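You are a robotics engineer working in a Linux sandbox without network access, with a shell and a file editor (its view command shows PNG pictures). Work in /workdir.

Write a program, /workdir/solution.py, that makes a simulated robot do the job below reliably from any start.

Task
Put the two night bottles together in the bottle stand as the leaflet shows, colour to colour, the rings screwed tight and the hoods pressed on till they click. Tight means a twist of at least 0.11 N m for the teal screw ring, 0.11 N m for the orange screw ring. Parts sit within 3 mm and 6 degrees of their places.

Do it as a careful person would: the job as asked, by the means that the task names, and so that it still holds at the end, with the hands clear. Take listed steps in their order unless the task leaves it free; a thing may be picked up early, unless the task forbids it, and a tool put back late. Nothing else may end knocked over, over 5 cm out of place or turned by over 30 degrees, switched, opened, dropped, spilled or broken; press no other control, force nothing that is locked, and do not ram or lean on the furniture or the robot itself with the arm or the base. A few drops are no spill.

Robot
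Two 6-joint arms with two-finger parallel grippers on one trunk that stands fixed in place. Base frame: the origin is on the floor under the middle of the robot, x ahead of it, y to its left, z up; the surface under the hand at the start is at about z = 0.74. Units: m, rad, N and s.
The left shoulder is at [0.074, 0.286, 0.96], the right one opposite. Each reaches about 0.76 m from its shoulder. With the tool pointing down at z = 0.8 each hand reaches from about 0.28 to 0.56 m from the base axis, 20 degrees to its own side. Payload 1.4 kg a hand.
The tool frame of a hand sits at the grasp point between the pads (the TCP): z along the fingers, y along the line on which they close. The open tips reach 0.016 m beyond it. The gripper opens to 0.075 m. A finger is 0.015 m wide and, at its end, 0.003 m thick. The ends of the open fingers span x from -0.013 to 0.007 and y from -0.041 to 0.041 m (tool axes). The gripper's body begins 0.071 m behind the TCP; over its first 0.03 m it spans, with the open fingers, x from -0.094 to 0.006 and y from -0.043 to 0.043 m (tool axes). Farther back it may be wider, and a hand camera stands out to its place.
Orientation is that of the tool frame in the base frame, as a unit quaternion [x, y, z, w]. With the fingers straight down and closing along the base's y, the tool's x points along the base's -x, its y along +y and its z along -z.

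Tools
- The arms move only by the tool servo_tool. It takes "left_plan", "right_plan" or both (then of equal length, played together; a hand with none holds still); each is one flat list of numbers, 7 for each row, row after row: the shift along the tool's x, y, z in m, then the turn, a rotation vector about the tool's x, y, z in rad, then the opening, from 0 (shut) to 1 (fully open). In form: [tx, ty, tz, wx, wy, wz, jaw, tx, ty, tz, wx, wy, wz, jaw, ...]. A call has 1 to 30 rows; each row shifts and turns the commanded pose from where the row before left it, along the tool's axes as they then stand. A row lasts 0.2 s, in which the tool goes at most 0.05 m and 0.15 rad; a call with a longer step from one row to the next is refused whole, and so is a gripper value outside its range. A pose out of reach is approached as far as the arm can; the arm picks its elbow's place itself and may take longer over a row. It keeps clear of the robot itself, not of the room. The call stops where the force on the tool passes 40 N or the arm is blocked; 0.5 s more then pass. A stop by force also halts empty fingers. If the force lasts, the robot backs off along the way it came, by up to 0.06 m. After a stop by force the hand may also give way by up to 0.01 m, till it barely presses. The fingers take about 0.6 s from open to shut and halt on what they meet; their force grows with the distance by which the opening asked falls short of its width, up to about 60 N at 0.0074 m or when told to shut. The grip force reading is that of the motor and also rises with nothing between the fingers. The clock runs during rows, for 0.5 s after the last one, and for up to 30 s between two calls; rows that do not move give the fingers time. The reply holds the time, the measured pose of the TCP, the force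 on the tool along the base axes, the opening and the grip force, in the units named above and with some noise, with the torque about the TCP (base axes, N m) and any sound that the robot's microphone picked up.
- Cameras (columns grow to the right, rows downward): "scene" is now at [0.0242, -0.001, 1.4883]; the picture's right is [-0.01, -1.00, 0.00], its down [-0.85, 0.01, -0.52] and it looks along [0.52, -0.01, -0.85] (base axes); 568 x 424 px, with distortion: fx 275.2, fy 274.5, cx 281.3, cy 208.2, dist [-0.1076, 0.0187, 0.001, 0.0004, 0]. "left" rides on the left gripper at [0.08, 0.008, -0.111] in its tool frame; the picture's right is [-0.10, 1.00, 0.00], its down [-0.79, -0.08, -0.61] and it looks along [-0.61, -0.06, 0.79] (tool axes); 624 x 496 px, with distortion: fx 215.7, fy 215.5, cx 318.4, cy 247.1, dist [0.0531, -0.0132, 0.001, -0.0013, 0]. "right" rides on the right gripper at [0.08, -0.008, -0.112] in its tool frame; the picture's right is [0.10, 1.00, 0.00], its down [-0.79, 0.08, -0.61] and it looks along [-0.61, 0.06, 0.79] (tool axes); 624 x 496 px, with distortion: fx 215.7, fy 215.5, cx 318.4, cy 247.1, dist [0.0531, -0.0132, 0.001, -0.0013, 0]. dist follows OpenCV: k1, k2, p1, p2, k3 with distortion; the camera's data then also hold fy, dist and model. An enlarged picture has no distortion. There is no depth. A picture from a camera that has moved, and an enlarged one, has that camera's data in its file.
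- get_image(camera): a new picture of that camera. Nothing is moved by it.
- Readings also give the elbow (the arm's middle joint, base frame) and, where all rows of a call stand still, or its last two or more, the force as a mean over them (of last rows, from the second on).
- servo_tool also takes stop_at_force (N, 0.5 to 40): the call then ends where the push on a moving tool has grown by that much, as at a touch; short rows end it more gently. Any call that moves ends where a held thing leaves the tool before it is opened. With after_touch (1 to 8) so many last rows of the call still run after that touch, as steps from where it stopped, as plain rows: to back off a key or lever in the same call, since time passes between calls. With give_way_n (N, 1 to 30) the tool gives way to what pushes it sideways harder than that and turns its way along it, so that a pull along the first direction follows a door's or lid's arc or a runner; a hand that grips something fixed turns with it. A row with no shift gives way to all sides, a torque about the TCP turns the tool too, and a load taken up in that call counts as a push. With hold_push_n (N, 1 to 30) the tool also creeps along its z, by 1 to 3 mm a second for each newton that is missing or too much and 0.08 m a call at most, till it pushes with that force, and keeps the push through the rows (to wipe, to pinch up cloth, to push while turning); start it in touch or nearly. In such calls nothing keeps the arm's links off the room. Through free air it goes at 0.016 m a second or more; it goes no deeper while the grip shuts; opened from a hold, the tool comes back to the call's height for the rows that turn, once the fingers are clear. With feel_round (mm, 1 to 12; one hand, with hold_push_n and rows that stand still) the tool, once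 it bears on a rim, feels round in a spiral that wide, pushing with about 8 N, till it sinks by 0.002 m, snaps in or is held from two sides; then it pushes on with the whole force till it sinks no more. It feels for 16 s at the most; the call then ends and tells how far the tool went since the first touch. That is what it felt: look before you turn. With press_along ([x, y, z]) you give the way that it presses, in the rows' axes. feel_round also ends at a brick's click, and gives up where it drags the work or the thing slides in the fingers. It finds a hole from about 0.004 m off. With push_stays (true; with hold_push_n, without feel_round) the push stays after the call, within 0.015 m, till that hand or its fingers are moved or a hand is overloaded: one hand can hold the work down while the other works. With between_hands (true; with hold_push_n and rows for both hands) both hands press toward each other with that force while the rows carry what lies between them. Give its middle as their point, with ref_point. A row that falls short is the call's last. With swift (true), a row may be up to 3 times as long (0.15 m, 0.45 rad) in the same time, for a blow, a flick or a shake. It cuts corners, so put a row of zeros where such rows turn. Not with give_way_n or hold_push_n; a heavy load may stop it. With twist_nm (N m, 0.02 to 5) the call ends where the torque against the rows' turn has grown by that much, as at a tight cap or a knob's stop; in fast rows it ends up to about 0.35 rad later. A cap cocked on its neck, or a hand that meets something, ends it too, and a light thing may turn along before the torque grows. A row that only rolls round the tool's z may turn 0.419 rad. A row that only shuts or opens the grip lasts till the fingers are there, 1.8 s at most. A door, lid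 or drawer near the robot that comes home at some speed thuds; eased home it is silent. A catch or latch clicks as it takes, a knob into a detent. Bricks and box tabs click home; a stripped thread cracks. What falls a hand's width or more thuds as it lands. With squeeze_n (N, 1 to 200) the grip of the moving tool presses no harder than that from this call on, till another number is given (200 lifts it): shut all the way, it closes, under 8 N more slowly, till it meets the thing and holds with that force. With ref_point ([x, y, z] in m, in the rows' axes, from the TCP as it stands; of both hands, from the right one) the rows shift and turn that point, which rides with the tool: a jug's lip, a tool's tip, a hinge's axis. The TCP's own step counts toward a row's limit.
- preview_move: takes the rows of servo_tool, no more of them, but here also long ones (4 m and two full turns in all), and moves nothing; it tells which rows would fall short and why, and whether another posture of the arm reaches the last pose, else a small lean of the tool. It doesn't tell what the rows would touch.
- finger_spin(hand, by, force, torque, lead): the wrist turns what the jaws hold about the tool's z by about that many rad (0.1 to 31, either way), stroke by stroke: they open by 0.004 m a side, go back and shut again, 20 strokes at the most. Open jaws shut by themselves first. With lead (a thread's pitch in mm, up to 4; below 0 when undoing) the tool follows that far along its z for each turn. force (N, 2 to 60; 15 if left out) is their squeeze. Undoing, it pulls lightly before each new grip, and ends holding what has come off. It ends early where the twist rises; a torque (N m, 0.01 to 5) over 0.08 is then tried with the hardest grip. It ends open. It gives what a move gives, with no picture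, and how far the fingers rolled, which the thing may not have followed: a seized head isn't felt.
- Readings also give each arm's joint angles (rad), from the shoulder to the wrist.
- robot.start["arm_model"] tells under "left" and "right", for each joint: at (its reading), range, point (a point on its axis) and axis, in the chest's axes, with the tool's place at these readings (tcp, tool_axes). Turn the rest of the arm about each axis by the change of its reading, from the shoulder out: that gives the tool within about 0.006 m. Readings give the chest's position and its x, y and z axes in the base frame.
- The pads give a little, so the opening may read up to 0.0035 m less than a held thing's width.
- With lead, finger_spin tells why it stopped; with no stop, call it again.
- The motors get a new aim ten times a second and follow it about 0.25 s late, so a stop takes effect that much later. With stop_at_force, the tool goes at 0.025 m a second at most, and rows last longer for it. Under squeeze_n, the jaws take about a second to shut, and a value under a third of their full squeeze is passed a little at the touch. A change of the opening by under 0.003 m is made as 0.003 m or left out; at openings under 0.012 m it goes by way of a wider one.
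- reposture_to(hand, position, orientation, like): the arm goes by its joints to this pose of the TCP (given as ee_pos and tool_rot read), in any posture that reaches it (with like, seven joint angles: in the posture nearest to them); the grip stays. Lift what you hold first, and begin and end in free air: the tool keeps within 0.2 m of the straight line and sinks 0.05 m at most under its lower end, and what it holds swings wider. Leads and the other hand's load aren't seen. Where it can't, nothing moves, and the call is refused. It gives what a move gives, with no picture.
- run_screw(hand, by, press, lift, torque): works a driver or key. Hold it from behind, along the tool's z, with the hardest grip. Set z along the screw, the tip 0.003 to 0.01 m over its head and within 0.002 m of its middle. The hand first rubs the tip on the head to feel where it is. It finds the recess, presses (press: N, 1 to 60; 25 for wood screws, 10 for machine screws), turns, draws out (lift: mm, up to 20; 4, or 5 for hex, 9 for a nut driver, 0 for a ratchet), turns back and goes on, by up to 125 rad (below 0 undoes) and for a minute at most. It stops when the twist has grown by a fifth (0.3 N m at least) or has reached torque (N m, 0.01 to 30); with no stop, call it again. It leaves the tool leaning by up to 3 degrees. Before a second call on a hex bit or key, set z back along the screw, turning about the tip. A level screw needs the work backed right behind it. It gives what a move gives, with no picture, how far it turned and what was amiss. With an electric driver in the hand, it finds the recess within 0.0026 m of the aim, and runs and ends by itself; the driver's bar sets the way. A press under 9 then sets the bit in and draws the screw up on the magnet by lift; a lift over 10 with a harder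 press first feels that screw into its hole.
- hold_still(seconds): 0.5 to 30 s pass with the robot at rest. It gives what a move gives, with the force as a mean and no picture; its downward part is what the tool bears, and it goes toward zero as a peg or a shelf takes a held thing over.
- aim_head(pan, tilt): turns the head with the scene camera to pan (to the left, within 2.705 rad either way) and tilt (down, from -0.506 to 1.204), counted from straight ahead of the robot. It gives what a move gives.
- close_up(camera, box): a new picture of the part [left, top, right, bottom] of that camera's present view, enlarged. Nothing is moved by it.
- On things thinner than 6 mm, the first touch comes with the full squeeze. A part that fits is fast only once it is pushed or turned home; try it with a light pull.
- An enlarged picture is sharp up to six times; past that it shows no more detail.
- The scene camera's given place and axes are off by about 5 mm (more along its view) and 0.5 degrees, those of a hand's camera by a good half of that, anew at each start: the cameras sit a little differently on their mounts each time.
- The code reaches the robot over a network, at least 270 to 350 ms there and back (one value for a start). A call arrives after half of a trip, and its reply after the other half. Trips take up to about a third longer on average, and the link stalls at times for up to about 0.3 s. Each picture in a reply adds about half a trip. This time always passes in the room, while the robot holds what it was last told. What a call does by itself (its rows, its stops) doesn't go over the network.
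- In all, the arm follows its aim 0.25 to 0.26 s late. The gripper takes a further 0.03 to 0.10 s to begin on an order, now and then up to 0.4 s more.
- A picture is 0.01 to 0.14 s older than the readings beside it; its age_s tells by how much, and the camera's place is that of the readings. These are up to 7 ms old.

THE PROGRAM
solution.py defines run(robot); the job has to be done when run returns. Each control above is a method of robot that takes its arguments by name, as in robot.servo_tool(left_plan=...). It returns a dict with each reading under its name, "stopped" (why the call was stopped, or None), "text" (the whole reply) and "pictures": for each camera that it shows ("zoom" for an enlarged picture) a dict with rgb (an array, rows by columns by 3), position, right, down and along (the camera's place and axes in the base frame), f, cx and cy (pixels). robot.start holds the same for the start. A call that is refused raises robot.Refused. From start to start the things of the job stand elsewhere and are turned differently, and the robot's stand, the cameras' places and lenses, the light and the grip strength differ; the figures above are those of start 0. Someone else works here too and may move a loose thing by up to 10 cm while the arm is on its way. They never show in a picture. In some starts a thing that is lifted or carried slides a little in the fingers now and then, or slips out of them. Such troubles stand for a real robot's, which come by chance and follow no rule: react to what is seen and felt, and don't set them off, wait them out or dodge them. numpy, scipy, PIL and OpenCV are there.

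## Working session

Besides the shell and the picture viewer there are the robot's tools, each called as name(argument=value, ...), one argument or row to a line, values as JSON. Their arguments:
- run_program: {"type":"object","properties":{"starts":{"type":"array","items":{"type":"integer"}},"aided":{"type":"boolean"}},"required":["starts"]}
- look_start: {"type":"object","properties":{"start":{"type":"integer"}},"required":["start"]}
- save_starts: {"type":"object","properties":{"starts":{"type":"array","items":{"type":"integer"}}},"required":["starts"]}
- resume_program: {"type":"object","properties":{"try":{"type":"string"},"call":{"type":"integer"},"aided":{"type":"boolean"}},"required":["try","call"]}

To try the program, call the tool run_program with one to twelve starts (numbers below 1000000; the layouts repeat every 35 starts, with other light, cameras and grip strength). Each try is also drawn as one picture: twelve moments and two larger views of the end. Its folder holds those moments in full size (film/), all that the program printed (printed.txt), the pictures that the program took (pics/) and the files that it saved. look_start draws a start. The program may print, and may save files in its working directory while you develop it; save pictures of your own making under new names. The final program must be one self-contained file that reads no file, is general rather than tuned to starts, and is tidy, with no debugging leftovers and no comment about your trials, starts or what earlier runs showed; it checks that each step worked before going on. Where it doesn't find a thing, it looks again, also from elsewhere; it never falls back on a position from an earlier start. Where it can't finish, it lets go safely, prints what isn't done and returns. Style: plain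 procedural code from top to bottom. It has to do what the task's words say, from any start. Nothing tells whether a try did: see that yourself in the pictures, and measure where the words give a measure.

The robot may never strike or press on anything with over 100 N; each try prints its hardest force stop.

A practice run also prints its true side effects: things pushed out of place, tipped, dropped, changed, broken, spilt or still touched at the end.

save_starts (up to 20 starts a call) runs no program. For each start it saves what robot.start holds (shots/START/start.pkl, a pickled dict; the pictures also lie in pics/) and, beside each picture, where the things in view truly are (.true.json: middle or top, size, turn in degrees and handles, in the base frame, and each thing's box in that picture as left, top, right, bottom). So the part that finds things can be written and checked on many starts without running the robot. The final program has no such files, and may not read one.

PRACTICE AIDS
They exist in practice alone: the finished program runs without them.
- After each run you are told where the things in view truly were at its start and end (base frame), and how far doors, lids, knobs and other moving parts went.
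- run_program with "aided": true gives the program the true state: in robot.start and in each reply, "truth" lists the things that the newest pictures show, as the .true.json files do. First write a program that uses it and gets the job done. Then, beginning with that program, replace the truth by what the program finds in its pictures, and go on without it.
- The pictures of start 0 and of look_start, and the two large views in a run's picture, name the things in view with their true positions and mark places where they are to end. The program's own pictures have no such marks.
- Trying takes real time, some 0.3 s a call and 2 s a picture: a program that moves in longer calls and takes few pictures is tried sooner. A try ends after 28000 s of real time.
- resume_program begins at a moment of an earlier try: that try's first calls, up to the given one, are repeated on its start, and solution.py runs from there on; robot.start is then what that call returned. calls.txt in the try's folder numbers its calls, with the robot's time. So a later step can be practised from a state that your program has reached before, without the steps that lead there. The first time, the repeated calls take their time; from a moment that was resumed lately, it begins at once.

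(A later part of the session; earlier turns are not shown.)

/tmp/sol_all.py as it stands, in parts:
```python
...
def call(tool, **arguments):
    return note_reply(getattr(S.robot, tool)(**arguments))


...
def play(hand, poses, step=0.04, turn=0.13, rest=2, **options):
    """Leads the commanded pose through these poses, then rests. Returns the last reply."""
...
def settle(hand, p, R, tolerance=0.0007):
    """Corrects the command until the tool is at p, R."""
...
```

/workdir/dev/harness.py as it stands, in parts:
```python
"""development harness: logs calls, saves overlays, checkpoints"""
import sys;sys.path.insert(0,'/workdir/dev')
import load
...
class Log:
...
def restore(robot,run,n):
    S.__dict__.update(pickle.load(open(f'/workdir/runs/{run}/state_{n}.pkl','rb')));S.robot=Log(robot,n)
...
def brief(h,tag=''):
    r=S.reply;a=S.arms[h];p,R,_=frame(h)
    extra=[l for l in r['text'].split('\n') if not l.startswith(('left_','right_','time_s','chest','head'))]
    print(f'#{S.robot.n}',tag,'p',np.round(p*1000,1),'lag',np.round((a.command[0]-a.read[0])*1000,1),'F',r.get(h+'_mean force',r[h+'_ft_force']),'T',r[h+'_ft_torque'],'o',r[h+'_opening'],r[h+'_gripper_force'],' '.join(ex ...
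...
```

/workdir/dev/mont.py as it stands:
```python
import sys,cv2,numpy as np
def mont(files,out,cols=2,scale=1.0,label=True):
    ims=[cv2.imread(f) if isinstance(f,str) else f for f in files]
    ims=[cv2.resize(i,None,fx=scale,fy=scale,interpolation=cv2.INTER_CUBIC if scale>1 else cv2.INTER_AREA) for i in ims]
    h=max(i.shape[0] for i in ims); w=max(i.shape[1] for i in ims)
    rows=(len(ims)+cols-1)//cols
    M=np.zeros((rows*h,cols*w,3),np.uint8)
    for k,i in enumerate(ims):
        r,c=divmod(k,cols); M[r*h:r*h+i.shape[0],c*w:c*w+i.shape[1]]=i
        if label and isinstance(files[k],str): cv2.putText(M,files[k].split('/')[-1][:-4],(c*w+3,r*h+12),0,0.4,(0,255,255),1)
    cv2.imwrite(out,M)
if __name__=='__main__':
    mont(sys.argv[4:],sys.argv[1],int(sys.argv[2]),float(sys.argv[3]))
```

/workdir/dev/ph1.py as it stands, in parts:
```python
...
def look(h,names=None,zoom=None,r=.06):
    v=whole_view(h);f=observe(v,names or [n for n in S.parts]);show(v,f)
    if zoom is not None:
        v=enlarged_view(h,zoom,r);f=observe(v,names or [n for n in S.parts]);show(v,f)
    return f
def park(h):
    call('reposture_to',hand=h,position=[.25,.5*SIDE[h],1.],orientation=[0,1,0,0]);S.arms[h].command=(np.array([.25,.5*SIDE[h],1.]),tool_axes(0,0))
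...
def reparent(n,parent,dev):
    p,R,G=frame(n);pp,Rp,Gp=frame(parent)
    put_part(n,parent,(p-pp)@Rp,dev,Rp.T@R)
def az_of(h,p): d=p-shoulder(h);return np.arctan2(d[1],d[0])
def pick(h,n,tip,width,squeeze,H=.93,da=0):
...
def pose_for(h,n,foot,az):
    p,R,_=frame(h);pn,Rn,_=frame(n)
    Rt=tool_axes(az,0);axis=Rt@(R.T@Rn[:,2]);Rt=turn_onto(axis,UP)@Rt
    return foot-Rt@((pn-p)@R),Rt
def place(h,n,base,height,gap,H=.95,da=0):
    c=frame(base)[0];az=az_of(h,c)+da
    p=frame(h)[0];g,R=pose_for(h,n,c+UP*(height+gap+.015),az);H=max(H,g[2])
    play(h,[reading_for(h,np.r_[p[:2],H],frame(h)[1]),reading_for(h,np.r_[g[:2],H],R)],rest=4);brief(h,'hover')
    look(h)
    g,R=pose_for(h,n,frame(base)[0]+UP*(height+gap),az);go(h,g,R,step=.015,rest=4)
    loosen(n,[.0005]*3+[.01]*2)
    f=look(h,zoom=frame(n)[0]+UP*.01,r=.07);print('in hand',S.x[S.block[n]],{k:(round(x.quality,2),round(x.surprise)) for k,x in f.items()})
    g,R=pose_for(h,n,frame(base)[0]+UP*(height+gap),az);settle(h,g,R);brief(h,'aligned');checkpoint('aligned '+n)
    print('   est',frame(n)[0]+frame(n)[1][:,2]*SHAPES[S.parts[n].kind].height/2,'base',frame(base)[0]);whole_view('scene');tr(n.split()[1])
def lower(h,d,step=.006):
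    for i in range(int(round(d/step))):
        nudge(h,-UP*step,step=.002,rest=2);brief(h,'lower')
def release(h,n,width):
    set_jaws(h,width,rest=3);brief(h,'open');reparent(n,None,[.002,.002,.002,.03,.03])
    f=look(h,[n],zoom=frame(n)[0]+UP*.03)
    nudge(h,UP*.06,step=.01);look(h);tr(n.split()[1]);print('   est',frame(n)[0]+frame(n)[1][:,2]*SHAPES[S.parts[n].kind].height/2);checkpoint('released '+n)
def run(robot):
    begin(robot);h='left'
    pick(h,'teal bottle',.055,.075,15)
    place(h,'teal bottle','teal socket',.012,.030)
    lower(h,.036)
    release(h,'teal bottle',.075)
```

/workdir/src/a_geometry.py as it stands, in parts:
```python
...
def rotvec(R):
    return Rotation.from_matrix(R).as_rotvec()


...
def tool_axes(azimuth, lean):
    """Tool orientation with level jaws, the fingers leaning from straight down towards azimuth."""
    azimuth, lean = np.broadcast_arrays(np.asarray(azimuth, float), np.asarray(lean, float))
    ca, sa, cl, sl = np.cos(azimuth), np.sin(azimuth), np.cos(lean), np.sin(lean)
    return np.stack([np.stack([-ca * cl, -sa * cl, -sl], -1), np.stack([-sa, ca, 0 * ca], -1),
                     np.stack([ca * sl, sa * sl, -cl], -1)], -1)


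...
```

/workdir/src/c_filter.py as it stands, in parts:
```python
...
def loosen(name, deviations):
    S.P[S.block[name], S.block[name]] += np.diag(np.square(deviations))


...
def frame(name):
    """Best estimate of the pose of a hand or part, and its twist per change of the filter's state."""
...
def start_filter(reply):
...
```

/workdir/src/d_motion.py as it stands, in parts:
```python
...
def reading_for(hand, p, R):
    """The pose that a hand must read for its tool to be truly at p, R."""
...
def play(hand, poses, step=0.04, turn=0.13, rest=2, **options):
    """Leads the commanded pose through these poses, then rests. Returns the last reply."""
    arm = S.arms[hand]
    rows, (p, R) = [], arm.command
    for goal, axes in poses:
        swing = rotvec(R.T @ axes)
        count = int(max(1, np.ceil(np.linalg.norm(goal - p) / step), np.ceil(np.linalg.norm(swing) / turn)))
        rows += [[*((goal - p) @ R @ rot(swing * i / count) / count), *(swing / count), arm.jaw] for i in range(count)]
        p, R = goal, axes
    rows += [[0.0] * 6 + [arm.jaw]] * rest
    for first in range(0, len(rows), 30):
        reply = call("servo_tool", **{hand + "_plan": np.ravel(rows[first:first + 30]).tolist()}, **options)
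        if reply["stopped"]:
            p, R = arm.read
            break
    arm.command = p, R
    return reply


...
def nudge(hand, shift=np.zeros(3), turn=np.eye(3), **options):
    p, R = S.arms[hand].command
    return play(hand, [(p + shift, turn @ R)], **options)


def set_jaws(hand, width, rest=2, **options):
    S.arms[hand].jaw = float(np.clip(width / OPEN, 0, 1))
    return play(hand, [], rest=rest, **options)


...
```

View /workdir/v/a.png

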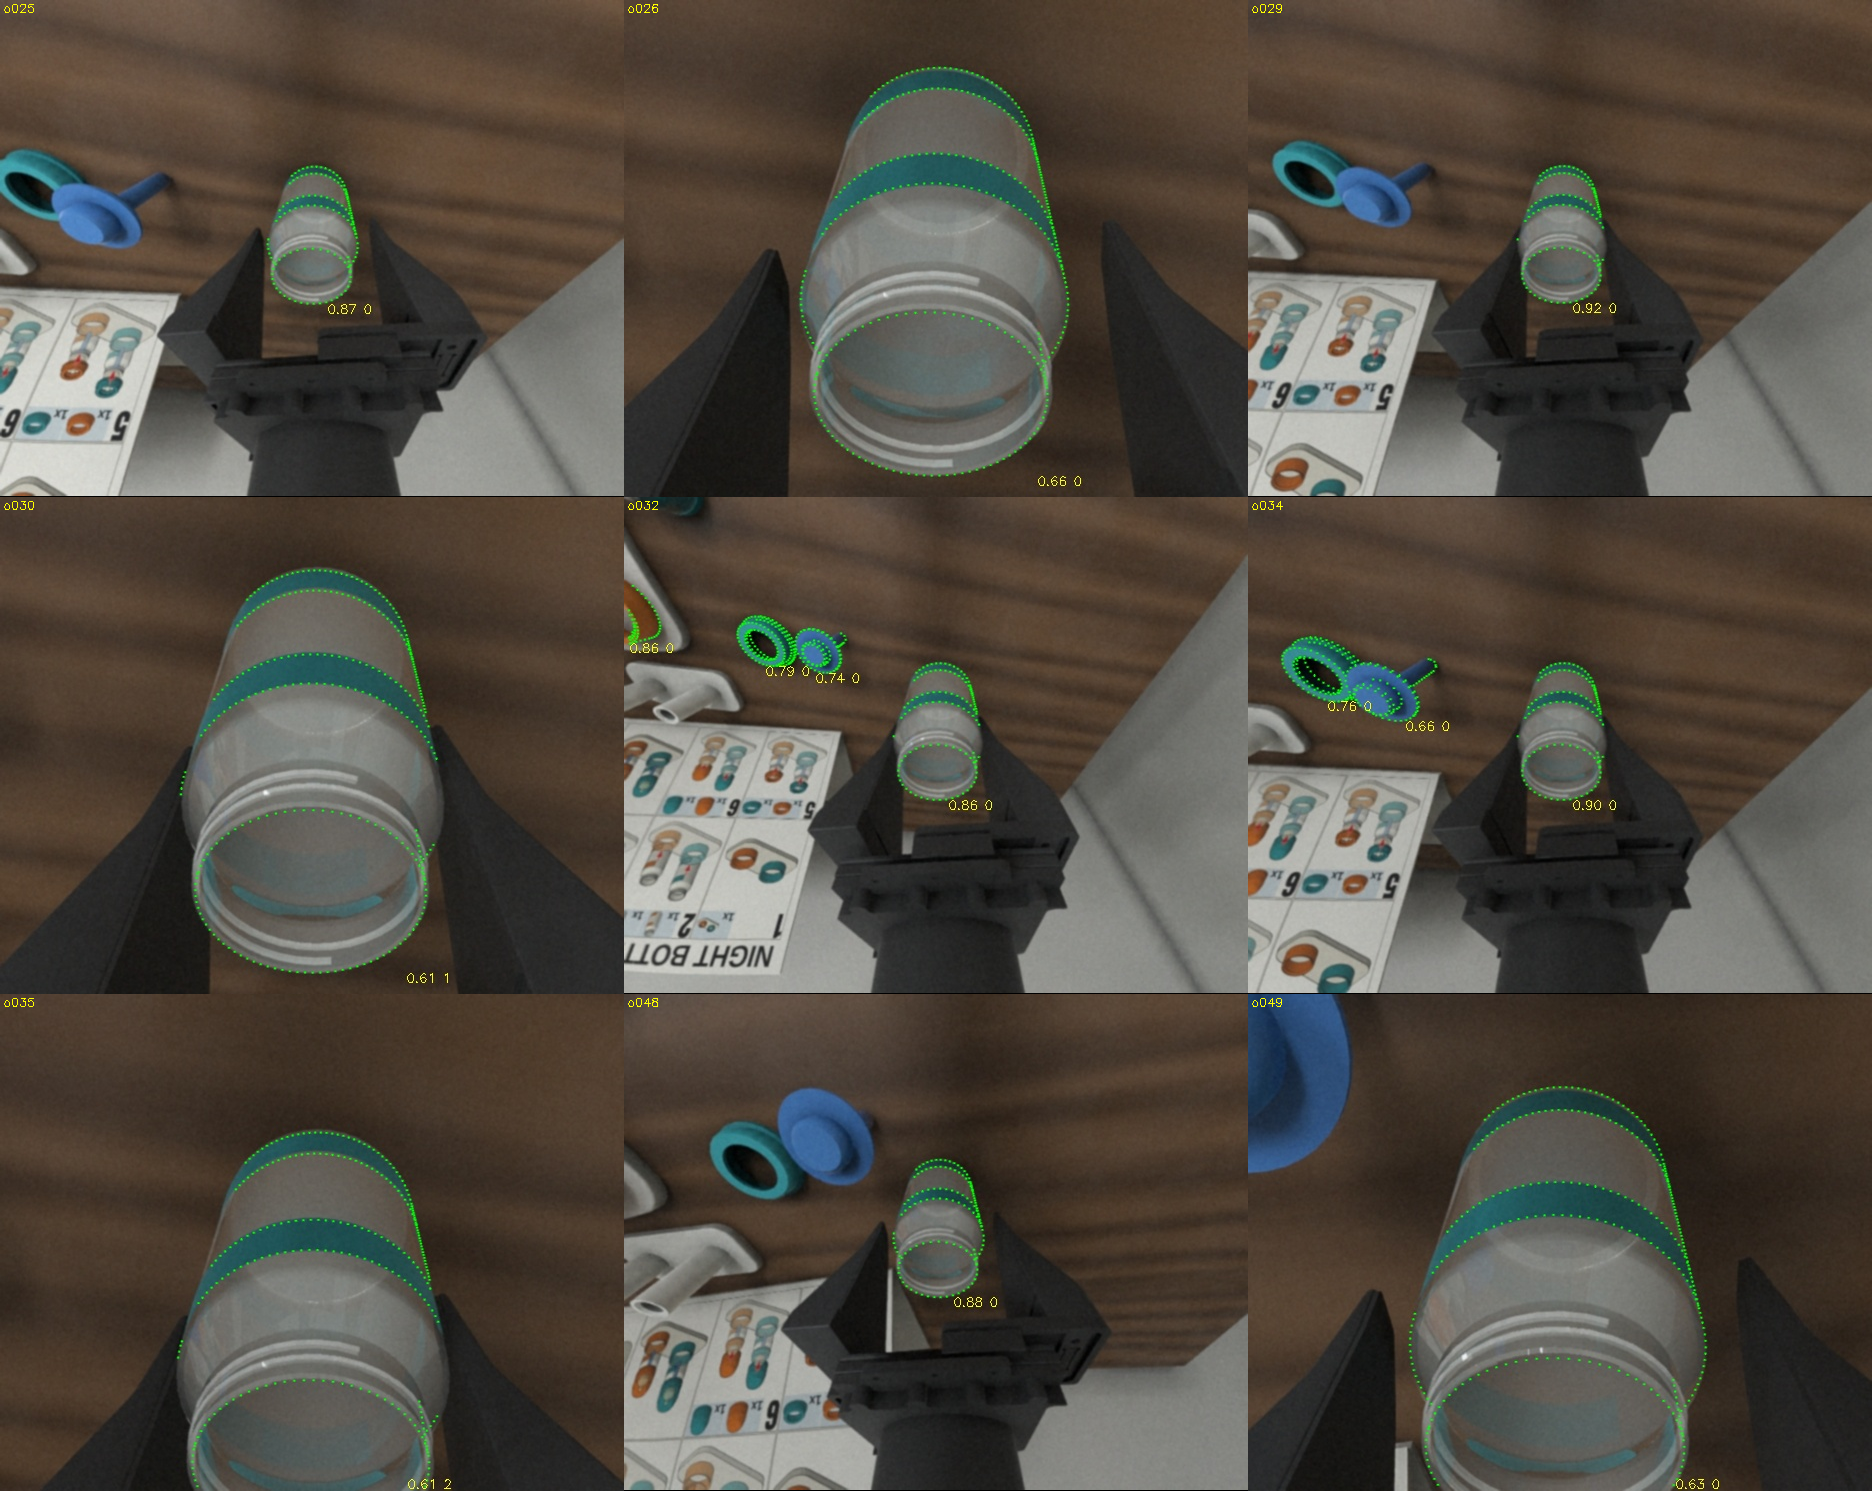

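```bash
cd /workdir; python3 - <<'E'
s=open('src/d_motion.py').read()
s=s.replace('''        if reply["stopped"]:
''','''        if "out of reach" in reply["text"]:
            reply["stopped"] = "out of reach"
        if reply["stopped"]:
''')
open('src/d_motion.py','w').write(s)
s=open('dev/ph1.py').read()
s=s[:s.index('def run(')].replace('H=.95','H=.925').replace('np.r_[p[:2],H],frame(h)[1]),reading_for(h,np.r_[g','np.r_[p[:2],min(H,.925)],frame(h)[1]),reading_for(h,np.r_[g')
open('dev/ph1.py','w').write(s)
s=open('dev/harness.py').read()
s=s.replace("'chest','head')","'chest','head','left joints','right joints')")
open('dev/harness.py','w').write(s)
E
cat > solution.py <<'E'
import sys; sys.path.insert(0,'/workdir/dev')
from ph1 import *
def run(robot):
    restore(robot,'008_start29',26);h='left';n='teal bottle'
    set_jaws(h,0,rest=6,squeeze_n=15);brief(h,'shut')
    reparent(n,h,[.002,.002,.001,.03,.03])
    nudge(h,UP*.03,step=.01,rest=3);brief(h,'lifted')
    f=look(h,[n],zoom=frame(n)[0]+UP*.05)
    place(h,'teal bottle','teal socket',.012,.030)
    lower(h,.036)
    release(h,'teal bottle',.075)
E
```

```text
(no output)
```

resume_program(
  try="008_start29",
  call=26,
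  aided=true,
)

```text
start 29: the program ran to its end; ended at 70 s after 25 calls; force stops 0; side effects: none; picture: runs/009_start29/film.png
truly, at the start (base frame, m): bottle stand middle [0.416, 0.028, 0.758], turned 7.0 degrees; teal wide bottle middle [0.471, 0.397, 0.79], turned 165.0 degrees; vent tube middle [0.472, 0.271, 0.779], turned 20.0 degrees; wide teat middle [0.28, 0.227, 0.759], turned -162.0 degrees; orange wide bottle middle [0.623, -0.308, 0.79], turned -18.0 degrees; vent tube middle [0.493, -0.122, 0.779], turned 110.0 degrees; wide teat middle [0.422, -0.137, 0.759], turned 160.0 degrees; teal screw ring middle [0.492, 0.181, 0.748], turned -64.0 degrees; teal bottle hood middle [0.356, 0.14, 0.767], turned -85.0 degrees; orange screw ring middle [0.367, -0.235, 0.748], turned 2.0 degrees; orange bottle hood middle [0.534, -0.228, 0.767], turned -108.0 degrees; tube holder middle [0.57, 0.05, 0.777], turned -90.0 degrees; leaflet middle [0.729, 0.043, 0.873], turned -87.0 degrees
truly, at the end (base frame, m): bottle stand middle [0.416, 0.028, 0.758], turned 7.0 degrees; teal wide bottle middle [0.36, 0.028, 0.802], turned 110.0 degrees; vent tube middle [0.472, 0.271, 0.779], turned 20.0 degrees; wide teat middle [0.28, 0.227, 0.759], turned -162.0 degrees; orange wide bottle middle [0.623, -0.308, 0.79], turned -18.0 degrees; vent tube middle [0.493, -0.122, 0.779], turned 110.0 degrees; wide teat middle [0.422, -0.137, 0.759], turned 160.0 degrees; teal screw ring middle [0.492, 0.181, 0.748], turned -64.0 degrees; teal bottle hood middle [0.356, 0.14, 0.767], turned -85.0 degrees; orange screw ring middle [0.367, -0.235, 0.748], turned 2.0 degrees; orange bottle hood middle [0.534, -0.228, 0.767], turned -108.0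 degrees; tube holder middle [0.57, 0.05, 0.777], turned -90.0 degrees; leaflet middle [0.729, 0.043, 0.873], turned -87.0 degrees
#27 shut p [471.9 395.8 808.6] lag [ 0.3  1.4 -0.8] F [0.36, 0.09, 1.4] T [-0.06, -0.02, 0.05] o 0.0534 9.7 
#28 lifted p [472.1 395.8 833.9] lag [0.1 1.4 4.1] F [0.73, -0.04, -2.39] T [-0.04, -0.05, -0.02] o 0.0534 10.0 
#31 hover p [359.5  24.9 924.8] lag [1.2 2.  0.2] F [-4.97, 4.44, -1.83] T [-0.09, 0.05, 0.03] o 0.0534 10.0 
in hand [ 0.0006 -0.0003  0.0696 -0.0051 -0.0015] {'teal socket': (np.float64(0.95), 7), 'teal bottle': (np.float64(0.57), 3), 'orange socket': (np.float64(0.83), 1)}
   settle [3.4 2.3 0.5] [-0.4 -0.3  0.3] lag [ 2.8  1.3 -1.8]
   settle [ 0.6 -0.7  1.2] [-0.2 -0.3 -0.1] lag [ 2.7  0.2 -0.5]
   settle [-0.3 -0.8  1.8] [ 0.1 -0.  -0.3] lag [ 2.3 -0.4  1.1]
   settle [0.1 0.5 1. ] [ 0.1 -0.  -0. ] lag [2.5 0.3 1.7]
#39 aligned p [361.3  27.2 850.8] lag [2.1 0.3 2.3] F [-1.03, 0.99, -1.69] T [-0.02, 0.0, 0.02] o 0.0534 10.0 
CHECKPOINT aligned teal bottle 39 t 51.2
   est [0.3609 0.0272 0.8313] base [0.3605 0.0273 0.7401]
   truth [('bottle stand', [0.416, 0.028, 0.758], 7.0, 0), ('teal wide bottle', [0.36, 0.029, 0.832], 110.0, 0), ('orange wide bottle', [0.623, -0.308, 0.79], -18.0, 0), ('teal bottle hood', [0.356, 0.14, 0.767], -85.0, 0), ('orange bottle hood', [0.534, -0.228, 0.767], -108.0, 0)]
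#41 lower p [361.5  26.9 848.2] lag [ 1.9  0.6 -1. ] F [0.14, 0.05, 0.91] T [-0.01, 0.05, 0.04] o 0.0534 9.6 
#42 lower p [361.4  26.7 843.1] lag [ 2.   0.8 -1.9] F [-0.18, 0.38, 1.34] T [-0.01, 0.06, 0.02] o 0.0534 10.1 
#43 lower p [360.9  26.5 837.4] lag [ 2.5  1.1 -2.1] F [0.15, 0.18, 1.6] T [-0.03, 0.04, 0.0] o 0.0534 9.7 
#44 lower p [361.   26.2 831.7] lag [ 2.4  1.4 -2.3] F [-0.36, 0.37, 1.46] T [-0.03, 0.1, 0.03] o 0.0534 9.8 
#45 lower p [360.8  27.1 824.2] lag [ 2.6  0.6 -0.8] F [0.09, 0.02, 0.83] T [-0.02, 0.03, 0.04] o 0.0534 10.0 
#46 lower p [360.7  26.7 820. ] lag [ 2.7  1.  -2.5] F [0.3, -0.11, 4.8] T [-0.03, 0.1, 0.02] o 0.0534 10.1 
#47 open p [360.4  26.4 820.8] lag [ 3.   1.3 -3.3] F [-0.17, 0.11, 0.08] T [0.04, 0.0, 0.01] o 0.0751 0.1 
   truth [('bottle stand', [0.416, 0.028, 0.758], 7.0, 0), ('teal wide bottle', [0.36, 0.028, 0.802], 110.0, 0), ('orange wide bottle', [0.623, -0.308, 0.79], -18.0, 0), ('teal bottle hood', [0.356, 0.14, 0.767], -85.0, 0), ('orange bottle hood', [0.534, -0.228, 0.767], -108.0, 0)]
   est [0.361  0.0273 0.8013]
CHECKPOINT released teal bottle 51 t 69.6
```

```bash
cd /workdir; cat > solution.py <<'E'
import sys; sys.path.insert(0,'/workdir/dev')
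from ph1 import *
def run(robot):
    restore(robot,'009_start29',51);h='left'
    pick(h,'teal tube',.0703,.05,15,H=.92)
    place(h,'teal tube','teal bottle',.100-.0665,.072,da=-.6)
    nudge(h,-UP*.055,step=.008);brief(h,'in')
    n='teal tube';loosen(n,[.0005]*3+[.01]*2)
    f=look(h,zoom=frame(n)[0]+UP*.06,r=.06)
    g,R=pose_for(h,n,frame('teal bottle')[0]+UP*(.0335+.012),az_of(h,frame('teal bottle')[0])-.6);settle(h,g,R);brief(h,'aligned')
    lower(h,.016,.004)
    release(h,'teal tube',.05)
    pick(h,'teal teat',.0045,.06,8,H=.92)
    place(h,'teal teat','teal tube',.0685,.02)
    lower(h,.024,.004)
    release(h,'teal teat',.055)
    pick(h,'teal ring',.0045,.075,15,H=.92)
    place(h,'teal ring','teal teat',0,.042,da=-.6)
E
```

```text
(no output)
```

resume_program(
  try="009_start29",
  call=51,
  aided=true,
)

```text
start 29: the program ran to its end; ended at 233 s after 105 calls; force stops 0; side effects: nb ring teal is still touched; picture: runs/010_start29/film.png
truly, at the start (base frame, m): bottle stand middle [0.416, 0.028, 0.758], turned 7.0 degrees; teal wide bottle middle [0.471, 0.397, 0.79], turned 165.0 degrees; vent tube middle [0.472, 0.271, 0.779], turned 20.0 degrees; wide teat middle [0.28, 0.227, 0.759], turned -162.0 degrees; orange wide bottle middle [0.623, -0.308, 0.79], turned -18.0 degrees; vent tube middle [0.493, -0.122, 0.779], turned 110.0 degrees; wide teat middle [0.422, -0.137, 0.759], turned 160.0 degrees; teal screw ring middle [0.492, 0.181, 0.748], turned -64.0 degrees; teal bottle hood middle [0.356, 0.14, 0.767], turned -85.0 degrees; orange screw ring middle [0.367, -0.235, 0.748], turned 2.0 degrees; orange bottle hood middle [0.534, -0.228, 0.767], turned -108.0 degrees; tube holder middle [0.57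, 0.05, 0.777], turned -90.0 degrees; leaflet middle [0.729, 0.043, 0.873], turned -87.0 degrees
truly, at the end (base frame, m): bottle stand middle [0.416, 0.028, 0.758], turned 7.0 degrees; teal wide bottle middle [0.361, 0.028, 0.802], turned 106.0 degrees; vent tube middle [0.36, 0.028, 0.826], turned -51.0 degrees; wide teat middle [0.36, 0.028, 0.873], turned 173.0 degrees; orange wide bottle middle [0.623, -0.308, 0.79], turned -18.0 degrees; vent tube middle [0.493, -0.122, 0.779], turned 110.0 degrees; wide teat middle [0.422, -0.137, 0.759], turned 160.0 degrees; teal screw ring middle [0.36, 0.028, 0.905], turned -125.0 degrees; teal bottle hood middle [0.356, 0.14, 0.767], turned -85.0 degrees; orange screw ring middle [0.367, -0.235, 0.748], turned 2.0 degrees; orange bottle hood middle [0.534, -0.228, 0.767], turned -108.0 degrees; tube holder middle [0.57, 0.05, 0.777], turned -90.0 degrees; leaflet middle [0.729, 0.043, 0.873], turned -87.0 degrees
by 0.02 m and 0.052 rad)
#131 above p [487.1 181.  785.5] lag [ 4.3 -1.8 -0.4] F [-2.82, 0.4, 1.42] T [0.02, 0.02, -0.03] o 0.0751 0.1 
   settle [ 5.2 -1.1 -1.5] [-0.4 -0.7  0.1] lag [ 4.3 -1.8 -0.6]
   settle [ 1.1 -1.1  0.2] [-0.1 -0.3  0. ] lag [ 4.4 -2.7 -0.1]
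   settle [-1.6 -0.3 -0.1] [-0.   0.1  0. ] lag [ 2.5 -2.7 -0.2]
   settle [ 1.2 -0.5  1.2] [ 0.  -0.3  0.1] lag [ 4.1 -3.1  0.9]
#138 down p [486.8 181.6 761.6] lag [ 4.6 -2.4 -1. ] F [-5.41, 0.98, 1.11] T [0.03, 0.04, -0.03] o 0.0751 0.0 
   settle [ 4.6 -2.4 -1. ] [-0.3 -0.8  0. ] lag [ 4.6 -2.4 -1. ]
   settle [ 0.6 -1.  -0.3] [ 0.  -0.3  0. ] lag [ 4.3 -2.9 -1.1]
   settle [-0.7  0.5  0.3] [-0.1 -0.1  0.1] lag [ 3.5 -2.2 -0.8]
   settle [ 0.8 -0.6  0.8] [-0.1 -0.4  0. ] lag [ 4.5 -2.9 -0. ]
   truth [('teal screw ring', [0.492, 0.181, 0.748], -64.0, 0), ('orange screw ring', [0.367, -0.235, 0.748], 2.0, 0)]
CHECKPOINT before grip 144 t 212.7
#145 shut p [489.4 179.4 757.5] lag [ 5.7 -1.9  2.7] F [3.61, -0.87, -0.8] T [-0.01, 0.0, 0.0] o 0.0548 14.2 
#146 lifted p [491.3 180.  785.8] lag [ 4.1 -2.6  4.3] F [0.44, 0.16, -2.31] T [-0.03, 0.0, -0.04] o 0.0548 13.7 
in hand [-0.0022 -0.0002  0.0175 -0.0032 -0.0059] [(np.float64(0.7846470982518959), np.float64(0.8314893044303321))]
   truth [('teal screw ring', [0.494, 0.181, 0.777], -64.0, 0), ('orange screw ring', [0.367, -0.235, 0.748], 2.0, 0)]
   est [0.4932 0.1788 0.7771]
#149 hover p [491.6 180.  902. ] lag [0. 0. 0.] F [-6.9, 2.0, -2.1] T [-0.03, -0.02, -0.04] o 0.0548 14.2 left hand out of reach, approached as far as the arm can: row 4 (row 4: joint 4 at its end (1 is at the shoulder); short by 0.023 m and 0.0 rad)
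in hand [-0.0017 -0.0004  0.0177 -0.0046 -0.0129] {'teal socket': (np.float64(0.93), 6), 'teal bottle': (np.float64(0.48), 0), 'teal teat': (np.float64(0.32), 2), 'teal ring': (np.float64(0.36), 1), 'orange socket': (np.float64(0.85), 3), 'orange teat': (np.float64(0.76), 1), 'orange ring': (np.float64(0.82), 1)}
   settle [2.6 0.8 2.8] [-1.2 -0.6 -1.2] lag [2.4 1.  1.4]
   settle [ 0.2 -1.1  1. ] [-0.2 -0.2  0.1] lag [ 2.1 -0.2  1.9]
   settle [-0.  -0.4  0.5] [-0.2  0.   0.1] lag [ 2.  -0.4  2.3]
#155 aligned p [362.1  28.2 912.5] lag [ 2.  -0.4  2.3] F [-0.73, 0.77, -1.78] T [0.01, 0.01, 0.04] o 0.0545 13.6 
CHECKPOINT aligned teal ring 155 t 232.0
   est [0.3621 0.0268 0.9032] base [0.362  0.0264 0.8532]
   truth [('teal screw ring', [0.36, 0.028, 0.905], -125.0, 13), ('orange screw ring', [0.367, -0.235, 0.748], 2.0, 0)]
```

```bash
cd /workdir/runs/010_start29; grep -v settle printed.txt | cut -c1-330 | head -c 9000; ls o*.jpg | tr '\n' ' '
```

```text
#52 hover p [470.8 268.5 920.8] lag [ 0.6  0.9 -0.8] F [-6.55, 0.86, -1.1] T [-0.02, -0.03, 0.02] o 0.051 0.1 
#54 above p [469.2 269.  848.2] lag [ 2.2  0.5 -1.7] F [-0.25, 0.47, 1.6] T [-0.01, 0.03, -0.01] o 0.051 0.1 
#58 down p [469.8 268.9 828.6] lag [ 1.7  0.8 -2.4] F [-0.6, 0.15, 1.87] T [-0.01, 0.04, 0.07] o 0.051 0.0 
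   truth [('vent tube', [0.472, 0.271, 0.779], 20.0, 0), ('vent tube', [0.493, -0.122, 0.779], 110.0, 0), ('tube holder', [0.57, 0.05, 0.777], -90.0, 0)]
CHECKPOINT before grip 64 t 88.2
#65 shut p [473.7 269.4 826.2] lag [1.  0.5 0.7] F [-1.18, 0.26, -0.44] T [-0.05, -0.03, 0.0] o 0.0215 12.3 
#66 lifted p [472.7 269.2 853.9] lag [2.  0.6 3. ] F [0.82, -0.18, -2.06] T [0.02, -0.05, -0.04] o 0.0215 12.0 
in hand [ 0.0029  0.      0.0865 -0.0009  0.0028] [(np.float64(0.4771414354248691), np.float64(1.2562754099803515))]
   truth [('vent tube', [0.471, 0.271, 0.807], 20.0, 0), ('vent tube', [0.493, -0.122, 0.779], 110.0, 0), ('tube holder', [0.57, 0.05, 0.777], -90.0, 0)]
   est [0.4706 0.2692 0.8067]
#69 hover p [358.9  24.3 959.5] lag [ 1.7  1.4 -0.4] F [-5.2, 4.16, -2.02] T [-0.04, -0.02, 0.07] o 0.0215 12.7 
in hand [ 0.0029  0.      0.0866 -0.      0.0043] {'teal socket': (np.float64(0.94), 6), 'teal bottle': (np.float64(0.79), 2), 'teal tube': (np.float64(0.5), 1), 'orange socket': (np.float64(0.96), 4), 'orange tube': (np.float64(0.91), 2)}
#77 aligned p [360.   26.6 943.6] lag [ 1.7 -0.8  1.6] F [3.02, -2.91, 0.29] T [0.05, -0.02, -0.02] o 0.0215 12.2 
CHECKPOINT aligned teal tube 77 t 111.5
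   est [0.3595 0.028  0.8963] base [0.3605 0.0274 0.7521]
   truth [('vent tube', [0.36, 0.03, 0.899], -52.0, 0), ('vent tube', [0.493, -0.122, 0.779], 110.0, 0), ('tube holder', [0.57, 0.05, 0.777], -90.0, 0)]
#79 in p [360.1  27.8 892. ] lag [ 1.8 -1.7 -1.1] F [1.27, -1.05, 1.28] T [0.04, -0.02, -0.02] o 0.0215 12.4 
#84 aligned p [361.1  26.6 884.2] lag [ 1.4 -1.7  0.1] F [-1.63, 1.72, -0.49] T [0.07, -0.01, 0.03] o 0.0215 11.9 
#85 lower p [361.3  26.6 882. ] lag [ 1.2 -1.7 -1.7] F [0.8, -0.71, 1.4] T [0.07, 0.0, -0.02] o 0.0215 12.2 
#86 lower p [361.4  26.6 877.4] lag [ 1.1 -1.7 -1.1] F [0.12, -0.16, 1.44] T [0.06, -0.03, 0.0] o 0.0215 12.9 
#87 lower p [362.   26.2 874.3] lag [ 0.5 -1.3 -1.9] F [-0.42, 0.43, 1.68] T [0.03, -0.03, 0.01] o 0.0215 12.5 
#88 lower p [361.9  25.9 870.3] lag [ 0.6 -1.  -1.9] F [-0.79, 0.37, 1.19] T [0.06, -0.02, -0.02] o 0.0215 12.7 
#89 open p [362.7  24.6 869.4] lag [-0.2  0.3 -1. ] F [-3.6, 3.24, 0.05] T [0.02, -0.06, -0.01] o 0.0505 0.1 
   truth [('vent tube', [0.36, 0.028, 0.826], -52.0, 0), ('vent tube', [0.493, -0.122, 0.779], 110.0, 0), ('tube holder', [0.57, 0.05, 0.777], -90.0, 0)]
   est [0.3612 0.0256 0.8215]
CHECKPOINT released teal tube 93 t 133.5
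#94 hover p [279.4 225.1 919.7] lag [1.5 1.  0.2] F [3.02, -0.79, 0.62] T [0.01, 0.0, -0.03] o 0.0603 0.0 
#96 above p [279.7 224.3 807. ] lag [ 1.5  1.  -0.9] F [-0.4, 0.09, 1.74] T [0.0, 0.03, -0.03] o 0.0603 0.1 
#100 down p [279.2 223.3 761.7] lag [ 1.6  1.6 -1.2] F [-0.15, 0.52, 1.72] T [-0.03, 0.01, -0.02] o 0.0603 0.0 
   truth [('wide teat', [0.28, 0.227, 0.759], -162.0, 0), ('wide teat', [0.422, -0.137, 0.759], 160.0, 0)]
CHECKPOINT before grip 106 t 153.3
#107 shut p [279.5 226.1 760.7] lag [ 2.9  0.8 -0.1] F [1.64, -0.61, -0.58] T [-0.02, 0.04, -0.01] o 0.0258 9.1 
#108 lifted p [280.3 225.3 789.3] lag [1.9 1.6 1.3] F [0.19, 0.0, -2.44] T [-0.04, -0.02, -0.02] o 0.0258 8.8 
in hand [-0.0015 -0.0007  0.0207  0.      0.    ] [(np.float64(0.3287470431655188), np.float64(3.398229140695183))]
   truth [('wide teat', [0.281, 0.227, 0.788], -162.0, 0), ('wide teat', [0.422, -0.137, 0.759], 160.0, 0)]
   est [0.2814 0.2239 0.7879]
#111 hover p [359.6  25.5 925.9] lag [ 1.3  1.8 -0.9] F [-3.82, 3.04, -1.2] T [-0.03, 0.0, 0.03] o 0.0258 8.4 
in hand [-0.0015 -0.0007  0.0207  0.      0.    ] {'teal socket': (np.float64(0.92), 5), 'teal bottle': (np.float64(0.78), 3), 'teal teat': (np.float64(0.41), 1), 'orange socket': (np.float64(0.82), 2), 'orange tube': (np.float64(0.79), 1), 'orange ring': (np.float64(0.85), 3)}
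#116 aligned p [361.6  27.4 892.6] lag [ 0.9  0.7 -1.6] F [-0.71, -0.14, 1.3] T [0.04, 0.0, 0.02] o 0.0258 8.6 
CHECKPOINT aligned teal teat 116 t 172.0
   est [0.3623 0.0259 0.8909] base [0.3617 0.0259 0.7836]
   truth [('wide teat', [0.361, 0.027, 0.892], 174.0, 0), ('wide teat', [0.422, -0.137, 0.759], 160.0, 0)]
#118 lower p [361.2  27.8 889.1] lag [ 1.3  0.4 -2. ] F [-1.43, 0.48, 1.17] T [0.04, 0.03, 0.04] o 0.0258 8.7 
#119 lower p [361.6  27.7 886. ] lag [ 0.9  0.5 -2.9] F [-0.44, -0.12, 1.56] T [0.07, 0.04, 0.04] o 0.0258 8.5 
#120 lower p [361.1  27.7 881.3] lag [ 1.4  0.5 -2.2] F [-0.94, 0.46, 1.89] T [0.03, -0.01, 0.02] o 0.0302 12.6 
#121 lower p [360.8  27.7 877.2] lag [ 1.7  0.5 -2.1] F [-0.62, 0.21, 1.06] T [0.0, 0.01, 0.04] o 0.0313 11.8 
#122 lower p [361.1  27.5 873.7] lag [ 1.4  0.8 -2.6] F [-0.05, 0.28, 1.18] T [0.03, 0.05, 0.02] o 0.0313 11.1 
#123 lower p [360.7  26.9 872.8] lag [ 1.8  1.4 -5.7] F [2.41, -2.39, 9.09] T [0.07, -0.06, 0.03] o 0.0313 12.1 
#124 open p [360.7  27.2 873.9] lag [ 1.8  1.1 -6.8] F [-0.65, 0.51, -0.02] T [0.02, 0.01, 0.01] o 0.0554 0.0 
   truth [('wide teat', [0.361, 0.027, 0.873], 174.0, 0), ('wide teat', [0.422, -0.137, 0.759], 160.0, 0)]
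   est [0.3623 0.026  0.8727]
CHECKPOINT released teal teat 128 t 189.8
#129 hover p [477.9 162.2 921. ] lag [0. 0. 0.] F [-7.8, 3.0, -2.0] T [0.01, -0.02, -0.01] o 0.0751 0.1 left hand out of reach, approached as far as the arm can: row 6 (row 6: joint 4 at its end (1 is at the shoulder); short by 0.02 m and 0.052 rad)
#131 above p [487.1 181.  785.5] lag [ 4.3 -1.8 -0.4] F [-2.82, 0.4, 1.42] T [0.02, 0.02, -0.03] o 0.0751 0.1 
#138 down p [486.8 181.6 761.6] lag [ 4.6 -2.4 -1. ] F [-5.41, 0.98, 1.11] T [0.03, 0.04, -0.03] o 0.0751 0.0 
   truth [('teal screw ring', [0.492, 0.181, 0.748], -64.0, 0), ('orange screw ring', [0.367, -0.235, 0.748], 2.0, 0)]
CHECKPOINT before grip 144 t 212.7
#145 shut p [489.4 179.4 757.5] lag [ 5.7 -1.9  2.7] F [3.61, -0.87, -0.8] T [-0.01, 0.0, 0.0] o 0.0548 14.2 
#146 lifted p [491.3 180.  785.8] lag [ 4.1 -2.6  4.3] F [0.44, 0.16, -2.31] T [-0.03, 0.0, -0.04] o 0.0548 13.7 
in hand [-0.0022 -0.0002  0.0175 -0.0032 -0.0059] [(np.float64(0.7846470982518959), np.float64(0.8314893044303321))]
   truth [('teal screw ring', [0.494, 0.181, 0.777], -64.0, 0), ('orange screw ring', [0.367, -0.235, 0.748], 2.0, 0)]
   est [0.4932 0.1788 0.7771]
#149 hover p [491.6 180.  902. ] lag [0. 0. 0.] F [-6.9, 2.0, -2.1] T [-0.03, -0.02, -0.04] o 0.0548 14.2 left hand out of reach, approached as far as the arm can: row 4 (row 4: joint 4 at its end (1 is at the shoulder); short by 0.023 m and 0.0 rad)
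in hand [-0.0017 -0.0004  0.0177 -0.0046 -0.0129] {'teal socket': (np.float64(0.93), 6), 'teal bottle': (np.float64(0.48), 0), 'teal teat': (np.float64(0.32), 2), 'teal ring': (np.float64(0.36), 1), 'orange socket': (np.float64(0.85), 3), 'orange teat': (np.float64(0.76), 1), 'orange ring': (np.float64(0.82), 1)}
#155 aligned p [362.1  28.2 912.5] lag [ 2.  -0.4  2.3] F [-0.73, 0.77, -1.78] T [0.01, 0.01, 0.04] o 0.0545 13.6 
CHECKPOINT aligned teal ring 155 t 232.0
   est [0.3621 0.0268 0.9032] base [0.362  0.0264 0.8532]
   truth [('teal screw ring', [0.36, 0.028, 0.905], -125.0, 13), ('orange screw ring', [0.367, -0.235, 0.748], 2.0, 0)]
o053.jpg o055.jpg o056.jpg o063.jpg o064.jpg o067.jpg o068.jpg o070.jpg o072.jpg o073.jpg o080.jpg o081.jpg o090.jpg o091.jpg o093.jpg o095.jpg o097.jpg o098.jpg o105.jpg o106.jpg o109.jpg o110.jpg o112.jpg o114.jpg o115.jpg o125.jpg o126.jpg o128.jpg o130.jpg o132.jpg o133.jpg o143.jpg o144.jpg o147.jpg o148.jpg o150.jpg o152.jpg o153.jpg 
```

```bash
cd /workdir/runs/010_start29; python3 ../../dev/mont.py ../../v/a.png 3 1 o064.jpg o073.jpg o081.jpg o091.jpg o110.jpg o115.jpg o126.jpg o148.jpg o153.jpg
```

```text
(no output)
```

View /workdir/v/a.png

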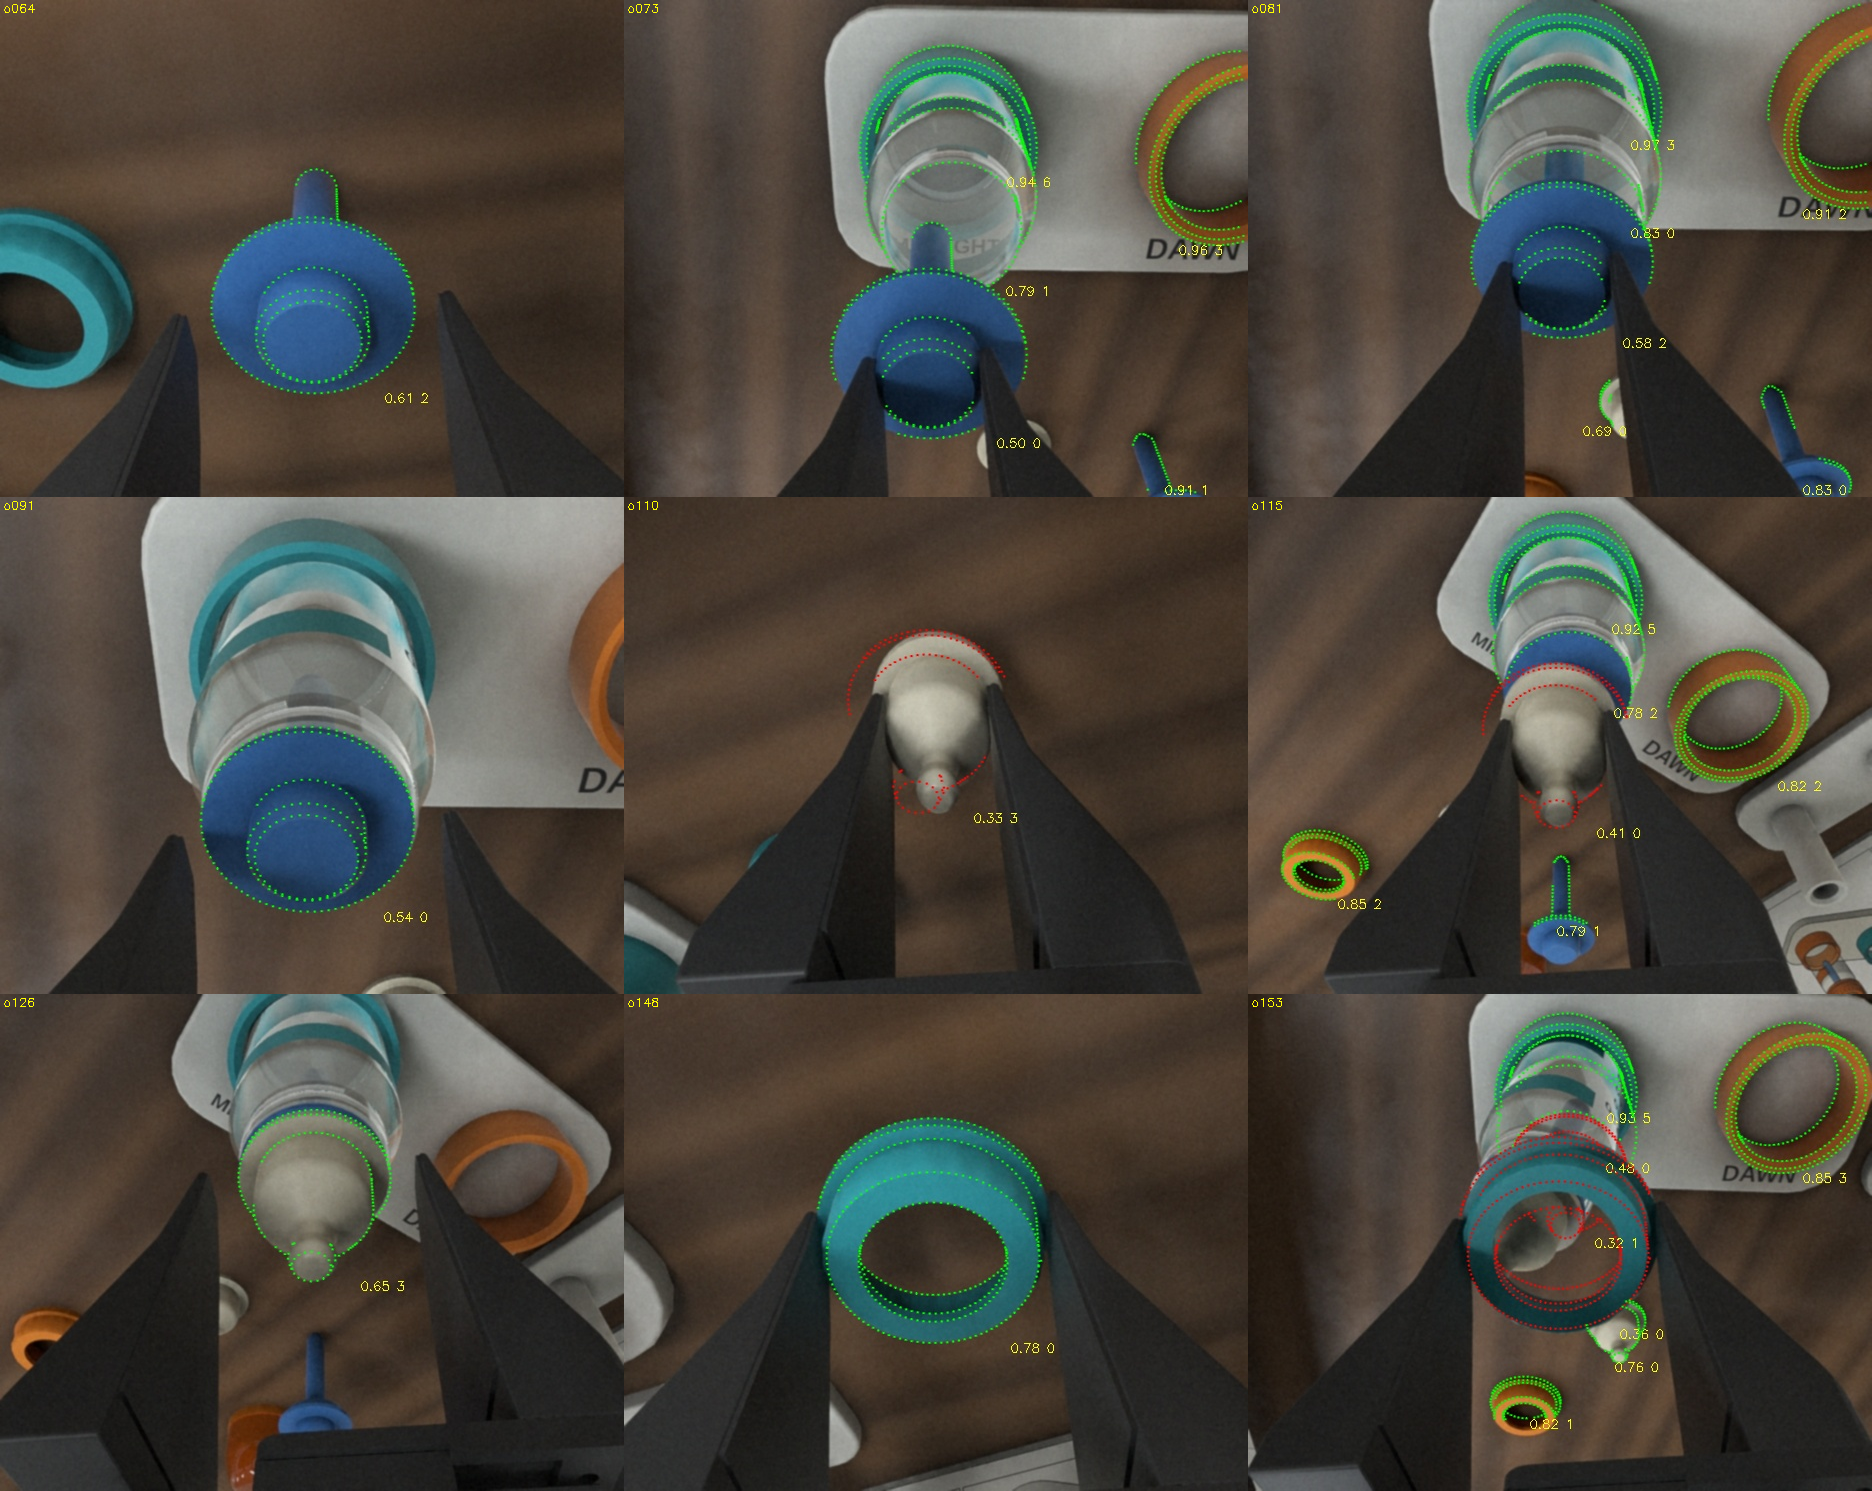

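```bash
cd /workdir; cat > solution.py <<'E'
import sys; sys.path.insert(0,'/workdir/dev')
from ph1 import *
def trace(h,n=5,tag=''):
    t0=S.reply['time_s'];a=S.arms[h];out=[]
    for i in range(n+1):
        if i: call('hold_still',seconds=.5)
        out.append('%.1f %s'%(S.reply['time_s']-t0,np.round((a.read[0]-a.command[0])*1000,1)))
    print(tag,' '.join(out),np.round(np.degrees(rotvec(a.read[1]@a.command[1].T)),2),S.reply[h+'_mean force'])
def run(robot):
    S.robot=Log(robot);S.whole={};start_filter(robot.start)
    for h in SIDE: park(h)
    h='left'
    for p,R in [([.36,.3,.9],tool_axes(0,0)),([.45,.1,.9],tool_axes(-.5,0)),([.62,.2,.89],tool_axes(-.2,.7))]:
        p=np.array(p);play(h,[(p,R)],rest=0);trace(h,7,'arrive')
        for d in ([0,0,-.02],[0,0,.002],[0,0,-.002],[.002,0,0],[0,.002,0],[-.001,-.001,0],[0,0,.02]):
            nudge(h,np.array(d),step=.006,rest=0);trace(h,4,str(d))
    print(call('preview_move',left_plan=[0,0,0,0,0,0,1.])['text'])
E
```

```text
(no output)
```

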